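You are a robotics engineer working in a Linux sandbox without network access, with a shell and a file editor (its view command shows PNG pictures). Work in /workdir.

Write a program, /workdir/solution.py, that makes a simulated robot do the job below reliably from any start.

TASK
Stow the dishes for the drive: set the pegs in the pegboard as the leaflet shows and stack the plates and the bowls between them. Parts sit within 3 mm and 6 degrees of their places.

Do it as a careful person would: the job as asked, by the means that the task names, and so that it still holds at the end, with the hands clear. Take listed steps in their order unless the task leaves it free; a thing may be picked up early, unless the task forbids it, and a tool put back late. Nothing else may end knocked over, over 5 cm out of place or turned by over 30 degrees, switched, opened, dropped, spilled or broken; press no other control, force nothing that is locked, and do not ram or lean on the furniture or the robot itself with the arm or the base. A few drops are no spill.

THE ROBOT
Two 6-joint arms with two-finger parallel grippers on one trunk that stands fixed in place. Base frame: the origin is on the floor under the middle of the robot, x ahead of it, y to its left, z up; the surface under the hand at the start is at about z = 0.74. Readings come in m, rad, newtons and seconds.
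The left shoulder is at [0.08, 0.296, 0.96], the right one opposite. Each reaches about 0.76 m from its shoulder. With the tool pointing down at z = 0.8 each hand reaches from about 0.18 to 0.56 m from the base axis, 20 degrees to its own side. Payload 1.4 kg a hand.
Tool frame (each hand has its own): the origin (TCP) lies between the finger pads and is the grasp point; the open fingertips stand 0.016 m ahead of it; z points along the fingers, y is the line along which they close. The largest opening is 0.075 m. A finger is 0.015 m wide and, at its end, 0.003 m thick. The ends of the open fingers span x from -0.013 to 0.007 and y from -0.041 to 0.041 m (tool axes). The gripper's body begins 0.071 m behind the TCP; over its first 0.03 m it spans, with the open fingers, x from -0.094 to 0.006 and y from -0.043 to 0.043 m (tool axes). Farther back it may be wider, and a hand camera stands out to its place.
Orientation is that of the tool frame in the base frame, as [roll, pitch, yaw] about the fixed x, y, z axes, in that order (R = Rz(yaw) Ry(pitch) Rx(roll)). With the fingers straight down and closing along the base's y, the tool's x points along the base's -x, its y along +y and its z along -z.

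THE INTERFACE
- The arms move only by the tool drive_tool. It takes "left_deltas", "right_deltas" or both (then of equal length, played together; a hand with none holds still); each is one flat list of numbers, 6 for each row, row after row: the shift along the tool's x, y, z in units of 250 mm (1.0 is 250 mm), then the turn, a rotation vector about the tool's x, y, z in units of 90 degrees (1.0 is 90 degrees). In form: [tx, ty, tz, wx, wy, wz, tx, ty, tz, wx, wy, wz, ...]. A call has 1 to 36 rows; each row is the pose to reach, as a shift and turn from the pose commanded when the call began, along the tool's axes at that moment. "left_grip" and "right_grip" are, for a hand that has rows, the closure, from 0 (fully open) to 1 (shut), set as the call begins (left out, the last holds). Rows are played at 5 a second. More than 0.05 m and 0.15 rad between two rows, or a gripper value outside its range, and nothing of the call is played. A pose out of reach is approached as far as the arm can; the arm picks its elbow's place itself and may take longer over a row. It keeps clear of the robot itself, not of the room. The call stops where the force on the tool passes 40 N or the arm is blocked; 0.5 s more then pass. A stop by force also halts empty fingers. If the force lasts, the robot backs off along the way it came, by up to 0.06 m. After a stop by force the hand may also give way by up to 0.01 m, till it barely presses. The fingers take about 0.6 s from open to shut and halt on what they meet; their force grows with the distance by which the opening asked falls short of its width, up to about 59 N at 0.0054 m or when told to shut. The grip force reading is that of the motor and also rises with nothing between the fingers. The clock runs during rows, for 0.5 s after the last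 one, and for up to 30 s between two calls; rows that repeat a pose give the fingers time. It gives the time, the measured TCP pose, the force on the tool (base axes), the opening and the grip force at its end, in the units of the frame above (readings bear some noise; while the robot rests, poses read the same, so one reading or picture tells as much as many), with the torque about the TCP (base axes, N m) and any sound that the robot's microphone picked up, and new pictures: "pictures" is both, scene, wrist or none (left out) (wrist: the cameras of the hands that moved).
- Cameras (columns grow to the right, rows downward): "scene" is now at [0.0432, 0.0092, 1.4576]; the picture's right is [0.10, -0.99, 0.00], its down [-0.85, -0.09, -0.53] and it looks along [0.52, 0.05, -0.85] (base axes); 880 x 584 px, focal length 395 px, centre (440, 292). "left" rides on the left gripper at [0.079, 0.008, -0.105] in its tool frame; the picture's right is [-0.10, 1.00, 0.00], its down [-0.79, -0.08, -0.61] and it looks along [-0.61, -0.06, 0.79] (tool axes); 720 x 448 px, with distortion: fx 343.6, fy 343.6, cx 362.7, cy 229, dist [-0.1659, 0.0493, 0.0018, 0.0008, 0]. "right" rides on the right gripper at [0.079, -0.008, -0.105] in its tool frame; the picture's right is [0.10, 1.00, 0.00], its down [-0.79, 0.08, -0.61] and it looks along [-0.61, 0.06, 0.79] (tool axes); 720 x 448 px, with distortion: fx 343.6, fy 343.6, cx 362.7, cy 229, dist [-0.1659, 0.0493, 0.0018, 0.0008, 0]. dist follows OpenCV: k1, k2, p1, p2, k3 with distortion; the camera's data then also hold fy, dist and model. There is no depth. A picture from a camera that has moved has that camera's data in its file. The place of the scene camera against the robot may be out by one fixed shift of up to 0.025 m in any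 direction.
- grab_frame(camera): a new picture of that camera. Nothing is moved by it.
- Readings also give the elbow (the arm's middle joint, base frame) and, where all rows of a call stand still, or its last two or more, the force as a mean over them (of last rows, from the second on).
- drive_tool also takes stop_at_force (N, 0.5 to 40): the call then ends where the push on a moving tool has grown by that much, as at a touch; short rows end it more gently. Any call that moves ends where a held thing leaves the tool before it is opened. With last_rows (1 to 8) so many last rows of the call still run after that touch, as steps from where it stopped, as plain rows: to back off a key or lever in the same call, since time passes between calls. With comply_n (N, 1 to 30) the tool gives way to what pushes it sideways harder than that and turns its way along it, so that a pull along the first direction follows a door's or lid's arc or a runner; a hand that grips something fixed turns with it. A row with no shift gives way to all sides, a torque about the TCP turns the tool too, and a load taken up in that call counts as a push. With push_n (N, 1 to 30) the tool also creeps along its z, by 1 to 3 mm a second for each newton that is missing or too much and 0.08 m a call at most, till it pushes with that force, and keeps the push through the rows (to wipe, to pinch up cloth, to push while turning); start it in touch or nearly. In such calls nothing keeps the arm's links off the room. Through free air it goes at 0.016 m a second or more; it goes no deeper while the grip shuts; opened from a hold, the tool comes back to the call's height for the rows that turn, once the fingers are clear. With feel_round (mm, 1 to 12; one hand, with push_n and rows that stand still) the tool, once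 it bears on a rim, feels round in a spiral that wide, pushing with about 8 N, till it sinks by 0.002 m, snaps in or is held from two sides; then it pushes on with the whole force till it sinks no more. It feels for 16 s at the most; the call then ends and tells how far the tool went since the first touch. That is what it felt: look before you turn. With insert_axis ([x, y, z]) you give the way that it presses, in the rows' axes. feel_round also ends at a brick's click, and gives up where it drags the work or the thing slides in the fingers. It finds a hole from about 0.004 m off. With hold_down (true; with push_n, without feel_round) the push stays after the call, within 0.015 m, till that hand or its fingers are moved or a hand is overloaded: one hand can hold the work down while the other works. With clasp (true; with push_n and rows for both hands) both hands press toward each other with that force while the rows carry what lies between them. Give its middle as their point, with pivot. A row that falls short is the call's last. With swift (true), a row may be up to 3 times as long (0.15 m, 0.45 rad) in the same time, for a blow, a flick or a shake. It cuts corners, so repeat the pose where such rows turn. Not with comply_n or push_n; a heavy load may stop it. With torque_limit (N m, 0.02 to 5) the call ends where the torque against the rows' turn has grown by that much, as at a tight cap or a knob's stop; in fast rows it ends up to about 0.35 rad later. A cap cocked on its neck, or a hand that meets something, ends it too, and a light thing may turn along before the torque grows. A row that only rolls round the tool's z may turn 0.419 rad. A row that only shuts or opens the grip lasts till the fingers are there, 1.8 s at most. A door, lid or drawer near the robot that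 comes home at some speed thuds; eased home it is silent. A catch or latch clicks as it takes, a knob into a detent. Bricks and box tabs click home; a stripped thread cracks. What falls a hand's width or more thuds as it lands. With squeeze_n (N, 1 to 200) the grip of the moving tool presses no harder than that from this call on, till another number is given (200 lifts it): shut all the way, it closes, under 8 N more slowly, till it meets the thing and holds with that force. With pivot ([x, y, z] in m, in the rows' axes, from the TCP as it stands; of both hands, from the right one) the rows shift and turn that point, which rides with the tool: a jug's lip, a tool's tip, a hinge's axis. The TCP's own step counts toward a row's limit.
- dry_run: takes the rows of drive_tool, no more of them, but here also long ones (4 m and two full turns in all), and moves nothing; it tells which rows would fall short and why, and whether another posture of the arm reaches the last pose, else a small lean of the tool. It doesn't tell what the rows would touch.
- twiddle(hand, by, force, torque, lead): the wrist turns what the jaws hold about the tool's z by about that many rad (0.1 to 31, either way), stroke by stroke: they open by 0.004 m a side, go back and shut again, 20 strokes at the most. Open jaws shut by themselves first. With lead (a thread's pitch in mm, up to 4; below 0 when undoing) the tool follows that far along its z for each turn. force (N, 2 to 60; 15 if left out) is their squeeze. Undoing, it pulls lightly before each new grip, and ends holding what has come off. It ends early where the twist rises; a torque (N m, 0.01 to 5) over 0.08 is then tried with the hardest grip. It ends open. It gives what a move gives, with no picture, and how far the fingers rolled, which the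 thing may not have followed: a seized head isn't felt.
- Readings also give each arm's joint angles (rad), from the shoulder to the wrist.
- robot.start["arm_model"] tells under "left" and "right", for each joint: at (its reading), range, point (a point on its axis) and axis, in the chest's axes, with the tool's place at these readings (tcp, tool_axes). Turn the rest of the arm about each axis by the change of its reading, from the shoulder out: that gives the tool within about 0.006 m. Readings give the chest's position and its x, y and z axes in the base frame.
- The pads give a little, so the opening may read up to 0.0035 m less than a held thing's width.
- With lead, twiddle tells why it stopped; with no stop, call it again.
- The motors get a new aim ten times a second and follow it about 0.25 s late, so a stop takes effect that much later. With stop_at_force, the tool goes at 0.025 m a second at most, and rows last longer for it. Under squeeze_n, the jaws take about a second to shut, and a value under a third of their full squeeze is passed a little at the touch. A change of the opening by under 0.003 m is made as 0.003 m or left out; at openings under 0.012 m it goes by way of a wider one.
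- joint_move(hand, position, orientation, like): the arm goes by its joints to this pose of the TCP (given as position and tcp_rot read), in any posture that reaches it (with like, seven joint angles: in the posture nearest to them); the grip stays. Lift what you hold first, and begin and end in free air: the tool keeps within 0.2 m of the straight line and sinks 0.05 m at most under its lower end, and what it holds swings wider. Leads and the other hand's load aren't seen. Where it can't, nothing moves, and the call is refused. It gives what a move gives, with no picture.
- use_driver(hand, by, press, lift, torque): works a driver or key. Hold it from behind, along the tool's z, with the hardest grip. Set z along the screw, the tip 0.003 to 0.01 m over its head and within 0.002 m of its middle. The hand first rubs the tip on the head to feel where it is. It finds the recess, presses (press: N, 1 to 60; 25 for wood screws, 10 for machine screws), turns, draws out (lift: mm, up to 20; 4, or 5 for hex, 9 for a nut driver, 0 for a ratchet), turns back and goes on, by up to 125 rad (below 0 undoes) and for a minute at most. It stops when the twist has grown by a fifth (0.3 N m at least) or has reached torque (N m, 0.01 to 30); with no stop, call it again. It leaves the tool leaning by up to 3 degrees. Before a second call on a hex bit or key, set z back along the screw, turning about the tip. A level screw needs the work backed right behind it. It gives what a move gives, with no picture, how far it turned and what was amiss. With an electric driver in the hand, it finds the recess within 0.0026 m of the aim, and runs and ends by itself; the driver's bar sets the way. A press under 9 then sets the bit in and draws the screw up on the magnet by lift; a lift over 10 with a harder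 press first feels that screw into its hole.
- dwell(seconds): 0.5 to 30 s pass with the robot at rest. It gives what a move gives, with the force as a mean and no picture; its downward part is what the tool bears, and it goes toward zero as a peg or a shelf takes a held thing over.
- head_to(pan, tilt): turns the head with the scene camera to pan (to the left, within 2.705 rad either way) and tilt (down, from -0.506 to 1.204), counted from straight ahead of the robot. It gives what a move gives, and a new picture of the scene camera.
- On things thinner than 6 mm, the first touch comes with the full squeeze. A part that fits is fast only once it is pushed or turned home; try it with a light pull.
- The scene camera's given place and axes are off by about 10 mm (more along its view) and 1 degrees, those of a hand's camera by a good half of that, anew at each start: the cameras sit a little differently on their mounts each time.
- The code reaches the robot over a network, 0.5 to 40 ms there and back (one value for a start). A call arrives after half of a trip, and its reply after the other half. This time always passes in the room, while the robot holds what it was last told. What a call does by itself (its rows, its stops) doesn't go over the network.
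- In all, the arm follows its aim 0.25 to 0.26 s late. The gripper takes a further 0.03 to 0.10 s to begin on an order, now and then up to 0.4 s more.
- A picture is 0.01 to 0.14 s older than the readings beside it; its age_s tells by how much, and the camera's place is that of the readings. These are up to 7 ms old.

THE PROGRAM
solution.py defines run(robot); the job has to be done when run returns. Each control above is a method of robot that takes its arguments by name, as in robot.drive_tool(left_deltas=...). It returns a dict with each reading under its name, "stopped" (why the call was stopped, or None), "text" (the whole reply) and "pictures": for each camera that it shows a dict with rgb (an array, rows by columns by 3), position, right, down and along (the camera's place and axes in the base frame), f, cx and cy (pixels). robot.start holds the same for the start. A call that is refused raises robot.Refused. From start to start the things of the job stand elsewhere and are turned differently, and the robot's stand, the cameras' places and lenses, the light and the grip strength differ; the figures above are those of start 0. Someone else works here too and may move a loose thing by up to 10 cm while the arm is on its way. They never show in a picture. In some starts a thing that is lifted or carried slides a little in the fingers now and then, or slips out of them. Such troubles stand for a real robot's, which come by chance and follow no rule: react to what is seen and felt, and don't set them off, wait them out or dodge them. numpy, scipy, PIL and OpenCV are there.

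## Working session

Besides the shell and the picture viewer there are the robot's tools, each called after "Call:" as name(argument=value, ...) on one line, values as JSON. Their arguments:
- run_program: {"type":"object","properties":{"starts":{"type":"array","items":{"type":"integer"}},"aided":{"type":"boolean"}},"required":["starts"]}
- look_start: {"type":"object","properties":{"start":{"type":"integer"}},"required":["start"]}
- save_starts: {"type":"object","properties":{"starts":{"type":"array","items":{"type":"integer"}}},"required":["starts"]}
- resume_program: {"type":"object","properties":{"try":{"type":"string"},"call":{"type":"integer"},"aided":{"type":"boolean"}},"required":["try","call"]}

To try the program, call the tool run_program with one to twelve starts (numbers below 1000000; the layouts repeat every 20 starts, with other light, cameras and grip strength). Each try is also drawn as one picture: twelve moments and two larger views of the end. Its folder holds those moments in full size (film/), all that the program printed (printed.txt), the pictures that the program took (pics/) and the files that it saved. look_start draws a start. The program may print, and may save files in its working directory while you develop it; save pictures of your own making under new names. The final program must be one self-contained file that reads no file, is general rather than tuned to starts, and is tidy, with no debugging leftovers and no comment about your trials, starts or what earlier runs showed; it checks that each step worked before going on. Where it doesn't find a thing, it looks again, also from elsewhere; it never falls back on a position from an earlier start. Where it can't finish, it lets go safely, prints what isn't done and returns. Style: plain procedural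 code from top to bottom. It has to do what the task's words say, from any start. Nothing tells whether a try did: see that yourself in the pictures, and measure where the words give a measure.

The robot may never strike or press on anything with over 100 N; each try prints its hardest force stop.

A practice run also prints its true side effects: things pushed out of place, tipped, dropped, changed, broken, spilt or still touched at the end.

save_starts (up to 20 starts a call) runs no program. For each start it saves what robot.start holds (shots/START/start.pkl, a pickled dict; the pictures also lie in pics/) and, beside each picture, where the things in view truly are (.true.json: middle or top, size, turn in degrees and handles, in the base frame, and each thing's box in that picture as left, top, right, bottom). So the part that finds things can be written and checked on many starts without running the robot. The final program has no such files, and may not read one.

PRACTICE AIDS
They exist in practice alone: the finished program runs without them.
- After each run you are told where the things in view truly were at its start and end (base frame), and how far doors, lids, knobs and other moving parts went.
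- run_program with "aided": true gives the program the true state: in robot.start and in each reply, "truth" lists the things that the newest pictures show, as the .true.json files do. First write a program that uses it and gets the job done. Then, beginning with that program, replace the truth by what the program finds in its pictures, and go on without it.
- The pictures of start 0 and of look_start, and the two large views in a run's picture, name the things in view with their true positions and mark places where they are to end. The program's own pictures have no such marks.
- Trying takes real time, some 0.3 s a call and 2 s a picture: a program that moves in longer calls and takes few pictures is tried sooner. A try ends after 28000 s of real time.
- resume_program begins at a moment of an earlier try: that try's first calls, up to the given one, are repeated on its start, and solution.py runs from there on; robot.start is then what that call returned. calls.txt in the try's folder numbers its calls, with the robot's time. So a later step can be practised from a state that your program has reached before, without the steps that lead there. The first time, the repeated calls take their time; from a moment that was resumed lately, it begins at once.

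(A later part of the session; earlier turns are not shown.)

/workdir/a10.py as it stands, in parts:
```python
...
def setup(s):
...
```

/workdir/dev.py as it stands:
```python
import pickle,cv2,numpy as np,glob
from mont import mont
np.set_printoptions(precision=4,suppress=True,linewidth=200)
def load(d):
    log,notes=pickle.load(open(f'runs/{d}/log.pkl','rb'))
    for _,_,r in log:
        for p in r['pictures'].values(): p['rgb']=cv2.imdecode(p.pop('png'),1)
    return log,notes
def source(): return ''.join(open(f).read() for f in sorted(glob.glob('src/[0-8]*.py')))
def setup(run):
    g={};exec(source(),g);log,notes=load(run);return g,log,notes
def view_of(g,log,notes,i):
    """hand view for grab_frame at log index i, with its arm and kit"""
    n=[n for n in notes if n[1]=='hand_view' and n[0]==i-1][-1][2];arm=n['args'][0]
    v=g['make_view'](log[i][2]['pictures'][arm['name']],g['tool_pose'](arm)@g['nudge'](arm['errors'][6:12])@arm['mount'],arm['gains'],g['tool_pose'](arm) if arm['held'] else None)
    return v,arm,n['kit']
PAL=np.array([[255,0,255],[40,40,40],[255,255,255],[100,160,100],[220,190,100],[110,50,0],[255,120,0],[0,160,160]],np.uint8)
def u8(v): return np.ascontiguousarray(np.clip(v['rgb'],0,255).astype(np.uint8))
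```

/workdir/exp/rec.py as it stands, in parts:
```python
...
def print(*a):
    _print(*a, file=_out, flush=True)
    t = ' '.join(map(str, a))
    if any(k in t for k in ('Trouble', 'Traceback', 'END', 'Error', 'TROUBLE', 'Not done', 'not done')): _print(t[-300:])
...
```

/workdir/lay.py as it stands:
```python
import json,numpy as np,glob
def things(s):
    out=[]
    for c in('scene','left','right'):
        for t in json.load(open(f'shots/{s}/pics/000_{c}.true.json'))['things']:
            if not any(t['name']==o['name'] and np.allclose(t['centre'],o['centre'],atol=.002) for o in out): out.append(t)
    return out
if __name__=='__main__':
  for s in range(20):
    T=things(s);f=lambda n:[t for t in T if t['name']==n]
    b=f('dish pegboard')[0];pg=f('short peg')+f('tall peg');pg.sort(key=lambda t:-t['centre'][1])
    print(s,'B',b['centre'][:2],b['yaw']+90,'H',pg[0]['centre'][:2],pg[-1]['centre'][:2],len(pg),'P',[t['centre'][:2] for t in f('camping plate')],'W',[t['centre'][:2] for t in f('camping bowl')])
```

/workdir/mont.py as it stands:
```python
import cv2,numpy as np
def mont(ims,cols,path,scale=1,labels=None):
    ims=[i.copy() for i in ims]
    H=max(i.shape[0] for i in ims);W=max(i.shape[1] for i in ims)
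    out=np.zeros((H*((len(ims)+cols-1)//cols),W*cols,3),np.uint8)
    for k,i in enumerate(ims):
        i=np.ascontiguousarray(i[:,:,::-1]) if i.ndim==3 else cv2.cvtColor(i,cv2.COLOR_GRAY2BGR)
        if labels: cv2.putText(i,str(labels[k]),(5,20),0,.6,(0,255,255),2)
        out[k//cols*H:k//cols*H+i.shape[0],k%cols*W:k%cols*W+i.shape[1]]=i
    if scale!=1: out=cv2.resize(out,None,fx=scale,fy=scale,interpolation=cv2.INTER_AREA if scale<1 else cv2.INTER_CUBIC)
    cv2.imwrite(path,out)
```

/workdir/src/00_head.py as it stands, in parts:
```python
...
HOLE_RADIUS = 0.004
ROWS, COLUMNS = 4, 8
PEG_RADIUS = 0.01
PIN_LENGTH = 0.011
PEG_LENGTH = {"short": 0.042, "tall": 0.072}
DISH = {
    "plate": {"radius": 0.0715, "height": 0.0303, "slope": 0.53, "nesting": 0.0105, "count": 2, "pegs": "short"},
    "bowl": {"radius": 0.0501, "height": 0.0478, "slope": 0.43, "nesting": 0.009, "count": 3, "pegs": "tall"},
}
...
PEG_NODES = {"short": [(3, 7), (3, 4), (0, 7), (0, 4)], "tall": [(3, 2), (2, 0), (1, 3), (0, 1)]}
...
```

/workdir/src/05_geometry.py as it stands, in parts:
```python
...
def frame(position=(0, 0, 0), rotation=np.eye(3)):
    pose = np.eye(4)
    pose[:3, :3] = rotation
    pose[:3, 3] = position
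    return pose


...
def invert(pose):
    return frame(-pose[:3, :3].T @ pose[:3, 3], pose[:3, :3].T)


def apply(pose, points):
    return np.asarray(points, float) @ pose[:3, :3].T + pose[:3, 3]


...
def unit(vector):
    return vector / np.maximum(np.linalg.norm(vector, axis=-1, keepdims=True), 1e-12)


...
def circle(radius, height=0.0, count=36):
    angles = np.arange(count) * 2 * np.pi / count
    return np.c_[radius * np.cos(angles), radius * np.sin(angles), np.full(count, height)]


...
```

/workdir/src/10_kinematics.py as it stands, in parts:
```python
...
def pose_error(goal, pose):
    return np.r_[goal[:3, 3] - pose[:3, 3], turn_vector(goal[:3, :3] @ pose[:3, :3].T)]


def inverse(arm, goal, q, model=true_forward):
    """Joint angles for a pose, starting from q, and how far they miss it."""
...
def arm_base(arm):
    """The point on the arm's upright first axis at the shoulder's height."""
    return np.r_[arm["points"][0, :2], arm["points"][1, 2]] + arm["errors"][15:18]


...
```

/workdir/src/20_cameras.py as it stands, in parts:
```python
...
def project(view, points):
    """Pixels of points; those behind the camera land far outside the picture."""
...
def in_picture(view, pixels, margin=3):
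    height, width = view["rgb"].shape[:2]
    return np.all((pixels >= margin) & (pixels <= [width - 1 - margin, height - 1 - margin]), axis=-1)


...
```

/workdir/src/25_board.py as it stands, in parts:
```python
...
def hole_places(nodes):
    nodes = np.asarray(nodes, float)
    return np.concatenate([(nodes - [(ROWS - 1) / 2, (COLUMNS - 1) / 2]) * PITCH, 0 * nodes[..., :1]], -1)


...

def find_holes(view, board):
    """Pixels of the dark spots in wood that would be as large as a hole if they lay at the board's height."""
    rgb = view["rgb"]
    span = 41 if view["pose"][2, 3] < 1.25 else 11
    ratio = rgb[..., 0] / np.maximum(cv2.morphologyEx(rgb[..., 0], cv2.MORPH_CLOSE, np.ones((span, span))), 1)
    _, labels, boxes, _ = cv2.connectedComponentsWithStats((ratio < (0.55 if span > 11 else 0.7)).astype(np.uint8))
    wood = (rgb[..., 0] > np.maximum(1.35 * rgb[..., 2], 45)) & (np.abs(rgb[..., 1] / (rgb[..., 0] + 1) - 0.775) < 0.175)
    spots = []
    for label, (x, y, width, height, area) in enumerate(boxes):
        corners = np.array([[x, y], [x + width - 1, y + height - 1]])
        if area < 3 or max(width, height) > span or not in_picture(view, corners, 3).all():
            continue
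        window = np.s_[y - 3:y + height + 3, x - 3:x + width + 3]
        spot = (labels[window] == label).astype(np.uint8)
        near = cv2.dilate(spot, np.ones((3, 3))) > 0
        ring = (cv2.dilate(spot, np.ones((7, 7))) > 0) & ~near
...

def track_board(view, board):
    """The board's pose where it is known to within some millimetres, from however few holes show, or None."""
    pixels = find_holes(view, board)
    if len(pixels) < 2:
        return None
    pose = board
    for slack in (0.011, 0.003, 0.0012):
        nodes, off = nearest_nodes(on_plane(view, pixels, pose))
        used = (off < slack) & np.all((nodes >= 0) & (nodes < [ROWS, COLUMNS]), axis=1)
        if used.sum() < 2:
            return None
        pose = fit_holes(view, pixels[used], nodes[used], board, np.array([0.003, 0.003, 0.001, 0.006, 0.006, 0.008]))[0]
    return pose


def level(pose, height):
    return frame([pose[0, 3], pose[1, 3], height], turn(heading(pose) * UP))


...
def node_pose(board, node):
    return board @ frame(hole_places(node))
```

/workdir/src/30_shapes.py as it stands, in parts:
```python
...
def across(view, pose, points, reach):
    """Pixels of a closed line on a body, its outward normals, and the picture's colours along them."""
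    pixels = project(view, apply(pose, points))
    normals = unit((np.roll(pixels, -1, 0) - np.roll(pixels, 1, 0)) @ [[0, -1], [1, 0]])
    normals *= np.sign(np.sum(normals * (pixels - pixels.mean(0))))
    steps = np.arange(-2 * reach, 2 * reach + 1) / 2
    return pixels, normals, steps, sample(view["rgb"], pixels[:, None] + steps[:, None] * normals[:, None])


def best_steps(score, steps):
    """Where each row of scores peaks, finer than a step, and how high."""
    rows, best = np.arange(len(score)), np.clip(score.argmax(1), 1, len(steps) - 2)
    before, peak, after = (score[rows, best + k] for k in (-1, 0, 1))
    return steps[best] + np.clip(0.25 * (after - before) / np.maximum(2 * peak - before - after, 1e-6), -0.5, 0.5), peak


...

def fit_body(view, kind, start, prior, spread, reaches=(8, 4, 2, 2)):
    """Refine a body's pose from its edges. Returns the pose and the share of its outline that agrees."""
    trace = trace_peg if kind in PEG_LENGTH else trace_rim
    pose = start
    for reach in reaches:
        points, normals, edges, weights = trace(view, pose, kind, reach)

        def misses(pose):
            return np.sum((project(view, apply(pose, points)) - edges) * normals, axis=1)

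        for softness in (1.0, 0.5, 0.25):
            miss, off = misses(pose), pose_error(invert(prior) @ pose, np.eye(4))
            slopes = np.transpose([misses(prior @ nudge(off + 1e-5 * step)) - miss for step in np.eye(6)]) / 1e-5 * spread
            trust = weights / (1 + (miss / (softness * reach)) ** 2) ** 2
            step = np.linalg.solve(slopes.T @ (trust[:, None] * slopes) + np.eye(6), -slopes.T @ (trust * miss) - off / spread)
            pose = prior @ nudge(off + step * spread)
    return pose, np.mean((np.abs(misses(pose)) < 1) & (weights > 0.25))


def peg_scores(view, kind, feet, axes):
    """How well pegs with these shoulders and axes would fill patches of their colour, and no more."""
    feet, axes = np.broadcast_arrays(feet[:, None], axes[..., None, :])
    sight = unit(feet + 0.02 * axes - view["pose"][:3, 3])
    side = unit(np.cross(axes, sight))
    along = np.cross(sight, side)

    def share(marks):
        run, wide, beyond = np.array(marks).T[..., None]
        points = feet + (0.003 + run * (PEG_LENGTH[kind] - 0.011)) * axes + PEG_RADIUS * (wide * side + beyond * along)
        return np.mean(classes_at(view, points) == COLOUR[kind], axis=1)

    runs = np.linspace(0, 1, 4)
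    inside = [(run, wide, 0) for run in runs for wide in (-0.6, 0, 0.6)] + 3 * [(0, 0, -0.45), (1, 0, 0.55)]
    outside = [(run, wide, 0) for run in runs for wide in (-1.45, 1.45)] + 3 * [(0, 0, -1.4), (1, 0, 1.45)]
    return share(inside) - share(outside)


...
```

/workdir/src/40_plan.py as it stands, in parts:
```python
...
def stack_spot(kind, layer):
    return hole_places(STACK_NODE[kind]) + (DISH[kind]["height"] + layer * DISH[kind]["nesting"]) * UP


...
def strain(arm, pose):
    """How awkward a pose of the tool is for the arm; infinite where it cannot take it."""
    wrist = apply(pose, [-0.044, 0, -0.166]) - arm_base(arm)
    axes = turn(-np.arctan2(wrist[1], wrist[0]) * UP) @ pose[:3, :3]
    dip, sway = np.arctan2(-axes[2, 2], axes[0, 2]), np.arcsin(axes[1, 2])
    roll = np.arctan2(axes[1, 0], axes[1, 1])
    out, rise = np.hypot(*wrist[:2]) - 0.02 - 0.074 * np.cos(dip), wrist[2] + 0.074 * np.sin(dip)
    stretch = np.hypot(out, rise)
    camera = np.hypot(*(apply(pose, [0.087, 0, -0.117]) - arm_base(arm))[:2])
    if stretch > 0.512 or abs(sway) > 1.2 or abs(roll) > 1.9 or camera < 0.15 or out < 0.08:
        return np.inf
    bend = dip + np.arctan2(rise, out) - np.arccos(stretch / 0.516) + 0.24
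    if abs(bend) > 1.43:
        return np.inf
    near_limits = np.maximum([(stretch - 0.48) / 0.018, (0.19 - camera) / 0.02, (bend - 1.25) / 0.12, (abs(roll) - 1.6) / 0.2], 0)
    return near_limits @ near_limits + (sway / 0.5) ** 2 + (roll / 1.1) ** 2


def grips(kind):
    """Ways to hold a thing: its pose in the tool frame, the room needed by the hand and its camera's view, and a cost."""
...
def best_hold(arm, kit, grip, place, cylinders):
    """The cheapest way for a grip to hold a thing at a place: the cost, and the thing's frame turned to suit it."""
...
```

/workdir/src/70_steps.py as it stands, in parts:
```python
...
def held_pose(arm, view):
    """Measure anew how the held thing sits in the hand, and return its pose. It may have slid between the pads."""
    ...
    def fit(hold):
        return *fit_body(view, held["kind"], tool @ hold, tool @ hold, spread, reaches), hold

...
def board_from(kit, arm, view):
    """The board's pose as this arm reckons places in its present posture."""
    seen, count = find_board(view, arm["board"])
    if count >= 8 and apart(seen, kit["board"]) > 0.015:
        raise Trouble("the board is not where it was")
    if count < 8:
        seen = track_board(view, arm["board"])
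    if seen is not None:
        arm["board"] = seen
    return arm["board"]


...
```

```bash
cd /workdir && sed -i 's/(stretch - 0.48) \/ 0.018/(stretch - 0.445) \/ 0.018/' src/40_plan.py && (python3 a10.py 1 10 5 19 > tmp/p1.txt & python3 a10.py 8 12 18 4 > tmp/p2.txt; wait; cat tmp/p1.txt tmp/p2.txt)
```

```text
start 1
   l t39 1 y-45 c6 e2.4 y-19 c34 e1.3 | r t45 4 y44 c2 e2.3 y25 c76 e1.2 | l t35 1 y-54 c6 e2.0 y-19 c35 e1.9 | r t25 2 y-9 c3 e2.3 y35 c11 e1.3
   r t39 1 y36 c9 e2.5 y17 c50 e1.3 | r t25 0 y44 c69 e1.6 y17 c36 e1.3 | r t29 0 y36 c61 e2.2 y26 c27 e1.4 | r t20 0 y9 c55 e2.3 y25 c39 e1.6
   l t8 2 y-59 c24 e1.7 y-78 c8 e1.5 | l t8 2 y-77 c144 e2.7 y-78 c11 e1.5
   r t9 1 y31 c20 e1.4 y66 c8 e1.5 | r t9 1 y-40 c40 e1.8 y-23 c9 e1.4 | r t9 1 y-67 c229 e2.7 y-23 c11 e1.4
2.9326536655426025
start 10
   l t55 6 y-18 c6 e2.4 y-12 c40 e1.1 | l t55 16 y-9 c6 e2.4 y-21 c53 e0.6 | l t29 2 y-9 c2 e1.5 y-12 c14 e1.3 | l t39 2 y-27 c4 e2.1 y-30 c6 e1.2
   r t55 9 y36 c8 e2.0 y14 c39 e0.9 | l t55 6 y-45 c40 e2.0 y-3 c5 e1.1 | r t45 2 y44 c69 e1.7 y24 c30 e1.2 | no tall peg was found within reach
   l t8 2 y-50 c24 e2.1 y-80 c19 e1.3 | l t17 3 y-73 c68 e1.2 y-76 c16 e1.3
   r t35 7 y64 c193 e2.5 y79 c10 e1.0 | r t35 7 y-37 c13 e1.3 y-40 c7 e1.1 | r t35 7 y46 c137 e1.7 y88 c13 e1.1
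2.6314618587493896
start 5
   l t50 4 y-18 c6 e2.4 y2 c42 e1.2 | l t50 3 y-18 c7 e2.5 y-6 c42 e1.2 | l t25 1 y-9 c3 e2.0 y1 c33 e1.3 | l t25 1 y-9 c3 e1.8 y-16 c18 e1.4
   l t55 4 y-18 c6 e2.4 y-16 c32 e1.3 | l t50 3 y-36 c11 e2.2 y-25 c27 e1.3 | l t35 1 y-9 c61 e2.2 y-16 c11 e1.3 | l t29 0 y-27 c93 e2.0 y-25 c22 e1.3
   l t8 2 y86 c186 e2.2 y70 c8 e1.7 | l t8 3 y-59 c26 e1.3 y-84 c11 e1.8
   l t9 2 y-4 c33 e1.3 y60 c8 e1.4 | l t35 4 y-91 c34 e1.2 y-53 c7 e1.4 | r t35 8 y55 c163 e2.0 y84 c6 e1.0
2.680360794067383
start 19
   l t50 4 y-9 c6 e2.4 y-5 c48 e1.2 | l t55 4 y-9 c8 e2.8 y-14 c77 e1.2 | l t25 2 y9 c2 e1.4 y-5 c33 e1.4 | l t25 2 y9 c3 e2.1 y-23 c23 e1.2
   l t55 7 y-18 c84 e2.7 y-23 c10 e1.0 | r t45 2 y44 c9 e1.9 y21 c27 e1.2 | l t39 1 y-45 c49 e1.7 y-14 c9 e1.3 | r t35 1 y44 c82 e1.6 y31 c35 e1.3
   l t8 2 y-50 c122 e2.4 y-82 c8 e1.6 | l t8 2 y-50 c12 e1.4 y-82 c11 e1.6
   r t27 3 y-31 c48 e2.2 y-27 c8 e1.2 | r t27 3 y-40 c31 e1.4 y-27 c9 e1.2 | r t27 3 y40 c168 e2.0 y80 c12 e1.2
2.732525110244751
start 8
   l t45 3 y-27 c7 e2.6 y-20 c60 e1.2 | r t55 7 y0 c4 e2.6 y24 c85 e1.2 | l t29 1 y-45 c3 e2.0 y-20 c50 e1.6 | r t29 1 y53 c4 e1.8 y43 c20 e1.2
   r t45 3 y36 c9 e2.4 y16 c50 e1.2 | r t35 1 y54 c45 e1.7 y16 c37 e1.3 | r t35 1 y26 c75 e2.4 y24 c27 e1.3 | r t20 0 y36 c92 e1.8 y24 c39 e1.3
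   l t8 2 y-50 c32 e1.7 y-79 c8 e1.4 | l t8 2 y-86 c212 e2.8 y-79 c11 e1.4
   r t9 1 y-40 c16 e1.5 y-33 c9 e1.3 | r t9 1 y31 c45 e1.7 y74 c17 e1.3 | r t9 1 y58 c160 e2.6 y74 c20 e1.3
2.891948938369751
start 12
   l t45 2 y-36 c8 e2.6 y-22 c48 e1.3 | r t55 6 y0 c5 e2.8 y23 c89 e1.3 | l t29 1 y-45 c2 e2.0 y-22 c64 e1.6 | r t35 1 y44 c6 e2.2 y31 c27 e1.5
   r t45 3 y54 c42 e2.2 y23 c50 e1.2 | r t35 1 y36 c6 e2.5 y14 c51 e1.3 | r t35 1 y36 c57 e2.4 y22 c27 e1.4 | r t20 0 y0 c32 e2.3 y14 c39 e1.3
   l t8 2 y-59 c31 e1.5 y-81 c19 e1.4 | l t8 2 y-68 c157 e2.6 y-81 c24 e1.4
   r t9 1 y-49 c23 e2.4 y-35 c15 e1.3 | r t9 1 y-40 c85 e1.3 y-35 c17 e1.3 | r t9 1 y22 c167 e2.3 y72 c17 e1.3
2.9446187019348145
start 18
   l t29 3 y0 c3 e2.4 y0 c77 e2.0 | l t20 6 y-54 c0 e2.7 y-8 c78 e1.6 | l t14 2 y54 c4 e2.5 y0 c32 e2.2 | r t39 2 y54 c5 e1.4 y54 c13 e1.3
   l t20 1 y0 c6 e2.4 y-17 c49 e1.3 | l t25 0 y-54 c20 e2.3 y-35 c46 e1.4 | l t14 2 y63 c66 e2.6 y0 c11 e1.7 | r t25 0 y63 c96 e1.5 y46 c35 e1.4
   l t8 2 y-32 c22 e2.0 y-67 c8 e2.5 | l t8 2 y-41 c73 e2.9 y-67 c11 e2.4
   l t9 1 y-13 c34 e1.9 y5 c8 e1.7 | r t9 1 y-13 c74 e1.6 y-12 c9 e1.3 | l t18 1 y-9 c157 e1.3 y9 c6 e1.9
2.9585177898406982
start 4
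   l t39 2 y-18 c4 e2.5 y-10 c52 e1.4 | l t45 2 y-18 c6 e2.7 y-19 c68 e1.3 | l t10 1 y-45 c4 e1.9 y-10 c54 e1.3 | l t25 2 y0 c3 e1.7 y-19 c13 e1.6
   l t50 3 y-36 c10 e2.5 y-19 c17 e1.3 | r t39 2 y45 c24 e2.0 y25 c20 e1.2 | l t29 0 y-18 c88 e2.4 y-10 c11 e1.3 | l t29 0 y-45 c11 e1.8 y-37 c28 e1.3
   l t8 2 y77 c170 e2.6 y31 c6 e1.5 | l t8 2 y-41 c27 e1.5 y-78 c11 e1.9
   r t18 2 y-26 c10 e1.7 y-27 c8 e1.3 | r t18 2 y-26 c89 e2.5 y-27 c13 e1.2 | r t18 2 y53 c133 e2.0 y88 c6 e1.2
2.8684146404266357
```

```bash
cd /workdir && python3 - <<'EOF'
import a10
from a10 import *
kit,arms=setup(10)
for a in arms: print(arm_base(a), a['points'], a['range'].T)
for t in kit['loose']: print(t['kind'],t['pose'][:3,3])
for kind in PEG_NODES:
  for node in PEG_NODES[kind]:
    P=node_pose(kit['board'],node);print(kind,node,P[:3,3])
    for a in arms:
        o=[]
        for gp in grips(kind)[5:]:
            c,put=best_hold(a,kit,gp,P,np.array([(0,0,0,0.)]))
            if put is None: o.append('-');continue
            T=put@invert(gp['hold']);q,m=inverse(a,T,np.array([0,.5,1.5,.8,1.57,0]));o.append('%.0f/e%.2f'%(c,q[2]))
        print('   ',a['name'],o)
EOF
```

```text
[0.0602 0.3001 0.96  ] [[0.0602 0.3001 0.9191]
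 [0.0754 0.3131 0.96  ]
 [0.1528 0.3793 1.2035]
 [0.3444 0.5432 1.1948]
 [0.375  0.5695 1.1213]
 [0.3451 0.5443 1.0855]] [[-2.5431 -1.4959  0.45   -1.4959  0.0749 -2.0195]
 [ 2.9794  2.0195  3.0143  1.4959  3.0667  2.0195]]
[ 0.0602 -0.2999  0.96  ] [[ 0.0602 -0.2999  0.9191]
 [ 0.0778 -0.3094  0.96  ]
 [ 0.1006 -0.3216  1.2227]
 [ 0.3226 -0.4411  1.2157]
 [ 0.3566 -0.4594  1.1412]
 [ 0.3214 -0.4406  1.1064]] [[-2.5431 -1.4959  0.45   -1.4959  0.0749 -2.0195]
 [ 2.9794  2.0195  3.0143  1.4959  3.0667  2.0195]]
short [0.495 0.224 0.756]
short [0.483 0.145 0.756]
short [0.477 0.105 0.756]
short [ 0.458 -0.013  0.756]
tall [0.489 0.185 0.756]
tall [0.471 0.066 0.756]
tall [0.464 0.026 0.756]
tall [ 0.452 -0.053  0.756]
plate [0.521  0.377  0.7703]
plate [0.727  0.383  0.7703]
bowl [ 0.471  -0.194   0.7878]
bowl [ 0.649  -0.322   0.7878]
bowl [ 0.692  -0.193   0.7878]
short (3, 7) [0.721  0.2015 0.754 ]
    left ['-', '-', '-', '10/e0.71', '5/e0.95', '2/e1.11']
    right ['-', '-', '-', '-', '-', '-']
short (3, 4) [0.7336 0.0822 0.754 ]
    left ['-', '-', '-', '-', '-', '12/e0.62']
    right ['-', '-', '-', '-', '-', '-']
short (0, 7) [0.6017 0.189  0.754 ]
    left ['0/e1.27', '0/e1.43', '0/e1.57', '0/e1.68', '0/e1.79', '0/e1.88']
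    right ['-', '-', '-', '-', '-', '-']
short (0, 4) [0.6142 0.0696 0.754 ]
    left ['8/e0.81', '3/e1.05', '0/e1.23', '0/e1.38', '0/e1.51', '0/e1.61']
    right ['-', '-', '-', '9/e0.75', '4/e0.97', '1/e1.13']
tall (3, 2) [0.7419 0.0026 0.754 ]
    left ['-', '-', '-', '-', '-', '-']
    right ['-', '-', '-', '-', '-', '-']
tall (2, 0) [ 0.7105 -0.0811  0.754 ]
    left ['-', '-', '-', '-', '-', '-']
    right ['-', '-', '-', '-', '10/e0.69', '5/e0.92']
tall (1, 3) [0.6582 0.034  0.754 ]
    left ['-', '-', '13/e0.54', '6/e0.87', '2/e1.07', '0/e1.22']
    right ['-', '-', '-', '-', '10/e0.71', '5/e0.94']
tall (0, 1) [ 0.6268 -0.0497  0.754 ]
    left ['-', '-', '-', '10/e0.72', '4/e0.96', '1/e1.13']
    right ['-', '8/e0.80', '3/e1.04', '0/e1.22', '0/e1.36', '0/e1.48']
```

```bash
cd /workdir && cat > z1.py <<'EOF'
from dev import *
g,log,notes=setup('017_start13');globals().update(g);ims=[]
for i in (301,323,364,383,400,68,160):
    try: v,arm,kit=view_of(g,log,notes,i)
    except Exception as e: continue
    B=arm.get('board',kit['board'])
    nodes=[(0,5),(0,6),(1,6)] if 300<i<370 else [(0,2),(1,2),(2,3),(3,3),(0,3)]
    for n in nodes:
        c=project(v,apply(B,hole_places(n)));
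        if not in_picture(v,c,25): continue
        x,y=np.int32(c);im=np.uint8(np.clip(v['rgb'][y-24:y+24,x-24:x+24]*2,0,255));ims.append(cv2.resize(im,None,fx=4,fy=4,interpolation=cv2.INTER_CUBIC))
        print(i,n,v['rgb'][y,x].round(),v['rgb'][y,x-16].round())
mont(ims,7,'tmp/a.png',1)
EOF
python3 z1.py
```

```text
301 (0, 5) [22. 16. 10.] [83. 64. 40.]
301 (0, 6) [15.  9.  3.] [80. 63. 38.]
301 (1, 6) [22. 33. 29.] [69. 56. 36.]
323 (0, 5) [11.  7.  2.] [56. 45. 26.]
323 (0, 6) [15. 10.  5.] [59. 48. 29.]
323 (1, 6) [38. 66. 62.] [33. 55. 48.]
364 (0, 5) [6. 3. 2.] [63. 52. 33.]
364 (0, 6) [9. 7. 2.] [58. 47. 28.]
364 (1, 6) [103. 108.  97.] [12. 46. 43.]
383 (1, 2) [13.  7.  2.] [147. 117.  81.]
383 (2, 3) [11.  6.  4.] [101.  78.  52.]
383 (3, 3) [15. 10.  3.] [96. 76. 49.]
400 (1, 2) [17.  6.  1.] [95. 70. 43.]
400 (2, 3) [12.  7.  4.] [61. 46. 29.]
400 (3, 3) [17. 10.  5.] [85. 66. 42.]
```

View /workdir/tmp/a.png

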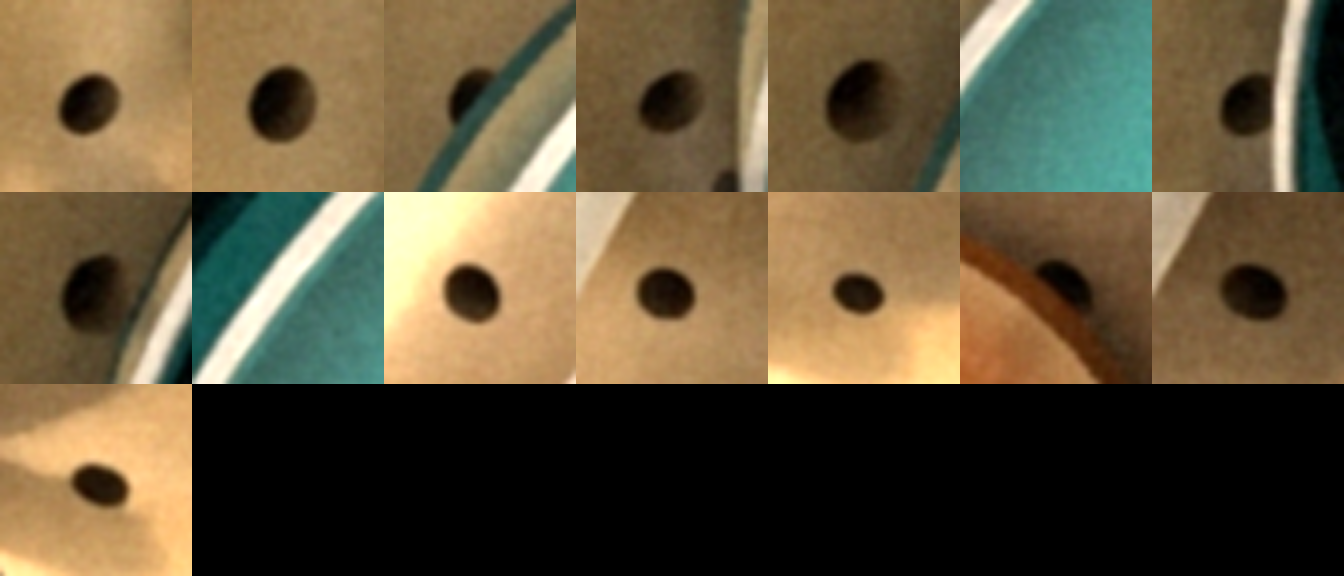

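```bash
cd /workdir && cp -r src old/src_v2 && python3 - <<'EOF'
import re
def sub(f,a,b):
    s=open(f).read();assert s.count(a)==1,(f,a,s.count(a));open(f,'w').write(s.replace(a,b))
s=open('src/25_board.py').read()
i=s.index('def track_board');j=s.index('def level(')
open('src/25_board.py','w').write(s[:i]+s[j:])
sub('src/25_board.py','''    wood = (rgb[..., 0] > np.maximum(1.35 * rgb[..., 2], 45)) & (np.abs(rgb[..., 1] / (rgb[..., 0] + 1) - 0.775) < 0.175)
    spots = []''','''    wood, spots = wooden(rgb), []''')
sub('src/25_board.py','''def find_holes(''','''def wooden(rgb):
    """Which colours could be the board's, in light or in shade."""
    red, green, blue = np.moveaxis(rgb, -1, 0)
    return (red > np.maximum(1.35 * blue, 38)) & (np.abs(green / (red + 1) - 0.775) < 0.175)


def find_holes(''')
sub('src/00_head.py','ROWS, COLUMNS = 4, 8\n','ROWS, COLUMNS = 4, 8\nSTRIPE_EDGES = (-0.086, -0.08)\n')
sub('src/30_shapes.py','''    """Pixels of a closed line on a body, its outward normals, and the picture's colours along them."""
    pixels = project(view, apply(pose, points))
    normals = unit((np.roll(pixels, -1, 0) - np.roll(pixels, 1, 0)) @ [[0, -1], [1, 0]])
    normals *= np.sign(np.sum(normals * (pixels - pixels.mean(0))))
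    steps = np.arange(-2 * reach, 2 * reach + 1) / 2
''','''    """Pixels of closed lines on a body, their outward normals, and the picture's colours along them."""
    pixels = project(view, apply(pose, points))
    normals = unit((np.roll(pixels, -1, -2) - np.roll(pixels, 1, -2)) @ [[0, -1], [1, 0]])
    normals *= np.sign(np.sum(normals * (pixels - pixels.mean(-2, keepdims=True)), axis=(-2, -1), keepdims=True))
    pixels, normals, steps = pixels.reshape(-1, 2), normals.reshape(-1, 2), np.arange(-2 * reach, 2 * reach + 1) / 2
''')
sub('src/30_shapes.py','''def fit_body(view, kind, start, prior, spread, reaches=(8, 4, 2, 2)):
    """Refine a body's pose from its edges. Returns the pose and the share of its outline that agrees."""
    trace = trace_peg if kind in PEG_LENGTH else trace_rim
''','''def trace_board(view, pose, _, reach):
    """As trace_peg, for the board's holes and for its stripe, which is taken in pieces."""
    holes = hole_places(np.mgrid[:ROWS, :COLUMNS].reshape(2, -1).T)[:, None] + circle(HOLE_RADIUS, count=12)
    piece = np.array([(x, way * y, 0) for x, way in zip(STRIPE_EDGES, (1, -1)) for y in np.linspace(-0.02, 0.02, 6)])
    lines = np.r_[holes, [piece + [0, y, 0] for y in np.linspace(-0.12, 0.12, 7)]]
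    pixels, normals, steps, colours = across(view, pose, lines, reach + 3)
    green, steps = colours[..., 1] + 3, steps[6:-6]
    contrast = np.log(green[:, 10:-2] / green[:, 2:-10]) * wooden(colours[:, 12:])
    rows, best = np.arange(len(green)), (contrast * np.exp(-0.5 * (steps / reach) ** 2)).argmax(1)
    near = np.abs(steps - steps[best, None]) <= 2
    offsets = best_steps((green[:, 7:-5] - green[:, 5:-7]) * near, steps)[0]
    weights = (np.clip(contrast[rows, best] / 0.4 - 0.5, 0, 1) * in_picture(view, pixels)).reshape(-1, 12)
    weights[len(holes):, [0, 5, 6, 11]] = 0
    weights *= weights.sum(1, keepdims=True) > 5
    return lines.reshape(-1, 3), normals, pixels + offsets[:, None] * normals, weights.ravel()


def fit_body(view, kind, start, prior, spread, reaches=(8, 4, 2, 2)):
    """Refine a body's pose from its edges. Returns the pose and the share of its outline that agrees."""
    trace = trace_peg if kind in PEG_LENGTH else trace_rim if kind in DISH else trace_board
''')
sub('src/30_shapes.py','''def peg_scores(''','''def track_board(view, board):
    """The board's pose where it is known to within some millimetres, from however little of it shows."""
    spread = np.array([0.003, 0.003, 0.001, 0.004, 0.004, 0.005])
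    starts = [board] + [board @ frame(shift) for shift in circle(0.005, count=6)]
    return max((fit_body(view, "board", start, board, spread, (6, 3, 2)) for start in starts), key=lambda fit: fit[1])[0]


def peg_scores(''')
sub('src/70_steps.py','''    if count < 8:
        seen = track_board(view, arm["board"])
    if seen is not None:
        arm["board"] = seen
    return arm["board"]''','''    arm["board"] = seen if count >= 8 else track_board(view, arm["board"])
    return arm["board"]''')
EOF
cat > holes.py <<'EOF'
import sys,time
from dev import *
ims=[];lab=[]
for a in sys.argv[1:]:
    run,idx=a.split(':');g,log,notes=setup(run);globals().update(g)
    for i in idx.split(','):
        v,arm,kit=view_of(g,log,notes,int(i));im=np.uint8(np.clip(v['rgb']*1.4,0,255));B0=kit['board'];t=time.time();B=track_board(v,B0);t=time.time()-t
        pts,nor,ed,w=trace_board(v,B,0,2);px=project(v,apply(B,pts));m=np.sum((px-ed)*nor,1)
        for p,e,ww,mm in zip(px,ed,w,m):
            if ww>.25: cv2.circle(im,tuple(np.int32(e+.5).tolist()),1,(0,255,0) if abs(mm)<1 else (255,0,255),-1)
        s=''
        if arm['held']:
            P=held_pose(arm,v);s=(1000*((invert(B)@P)[:3,3]-stack_spot(arm['held']['kind'],kit['stacked'][arm['held']['kind']]))).round(1) if arm['held']['kind'] in DISH else ''
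        print(run,i,(1000*pose_error(B,B0)[:3]).round(1),np.degrees(pose_error(B,B0)[3:]).round(2),int((w>.25).sum()),'rms %.2f'%np.sqrt(np.mean(m[w>.25]**2)),s,'%.2fs'%t)
        ims.append(im);lab.append(i)
mont(ims,2 if len(ims)<5 else 3,'tmp/a.png',1 if len(ims)<5 else .8,lab)
EOF
python3 holes.py 017_start13:305,309,317,339,344,352,360,369,390,395,406; python3 holes.py 017_start13:301,323,329,364,383,400
```

```text
<function run at 0x7f633b8bbba0> 305 [0.9 1.3 1.2] [-0.06  0.05  0.2 ] 75 rms 0.24 [-0.9 -2.8 31.8] 0.05s
<function run at 0x7f633b8bbba0> 309 [1.1 1.2 1.2] [-0.09  0.06  0.22] 75 rms 0.22 [ 0.2  1.  34.5] 0.05s
<function run at 0x7f633b8bbba0> 317 [0.4 1.3 0.4] [-0.03  0.02  0.18] 61 rms 0.30 [ 0.5  0.7 15.4] 0.05s
<function run at 0x7f633b8bbba0> 339 [-1.2 -0.9  0.7] [ 0.01  0.03 -0.1 ] 72 rms 0.43 [-4.7  5.  30.9] 0.05s
<function run at 0x7f633b8bbba0> 344 [0.5 1.5 0.3] [-0.07  0.02  0.22] 89 rms 0.32 [ 1.5 -2.9 34.8] 0.05s
<function run at 0x7f633b8bbba0> 352 [0.4 1.4 0.6] [-0.05  0.03  0.16] 66 rms 0.51 [-0.7  1.5 14.8] 0.05s
<function run at 0x7f633b8bbba0> 360 [0.9 1.  0.2] [-0.05  0.01  0.21] 57 rms 0.40 [0.3 1.1 7.8] 0.05s
<function run at 0x7f633b8bbba0> 369 [-0.4 -0.7  1. ] [-0.07  0.05  0.12] 73 rms 0.26  0.05s
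<function run at 0x7f633b8bbba0> 390 [-0.7 -1.9  1. ] [-0.02 -0.05 -0.08] 36 rms 0.24 [ 0.7  1.1 21.4] 0.05s
<function run at 0x7f633b8bbba0> 395 [-0.8 -2.2  0.9] [-0.03 -0.01 -0.02] 44 rms 0.43 [0.4 1.6 1.5] 0.05s
<function run at 0x7f633b8bbba0> 406 [ 2.5 -0.4  1. ] [-0.02 -0.06  0.03] 35 rms 0.85  0.05s
<function run at 0x7f6e7106fba0> 301 [-1.3 -0.3  0.6] [-0.04  0.04  0.08] 84 rms 0.31 [-0.3 -3.  36.2] 0.05s
<function run at 0x7f6e7106fba0> 323 [-0.3  1.1  0.6] [-0.1   0.01  0.17] 60 rms 0.28 [1.  0.5 4.7] 0.05s
<function run at 0x7f6e7106fba0> 329 [-0.5 -0.9  1.3] [-0.05 -0.03  0.06] 74 rms 0.41  0.05s
<function run at 0x7f6e7106fba0> 364 [0.2 0.8 0.2] [-0.03  0.01  0.17] 50 rms 0.50 [ 1.1 -0.8  7.4] 0.05s
<function run at 0x7f6e7106fba0> 383 [-0.2 -1.4  0.9] [-0.11  0.01 -0.02] 60 rms 0.18 [ 0.6  1.9 42.6] 0.05s
<function run at 0x7f6e7106fba0> 400 [-0.3 -2.1  0.8] [-0.02 -0.04 -0.06] 44 rms 0.62 [-0.7  0.1  2.9] 0.05s
```

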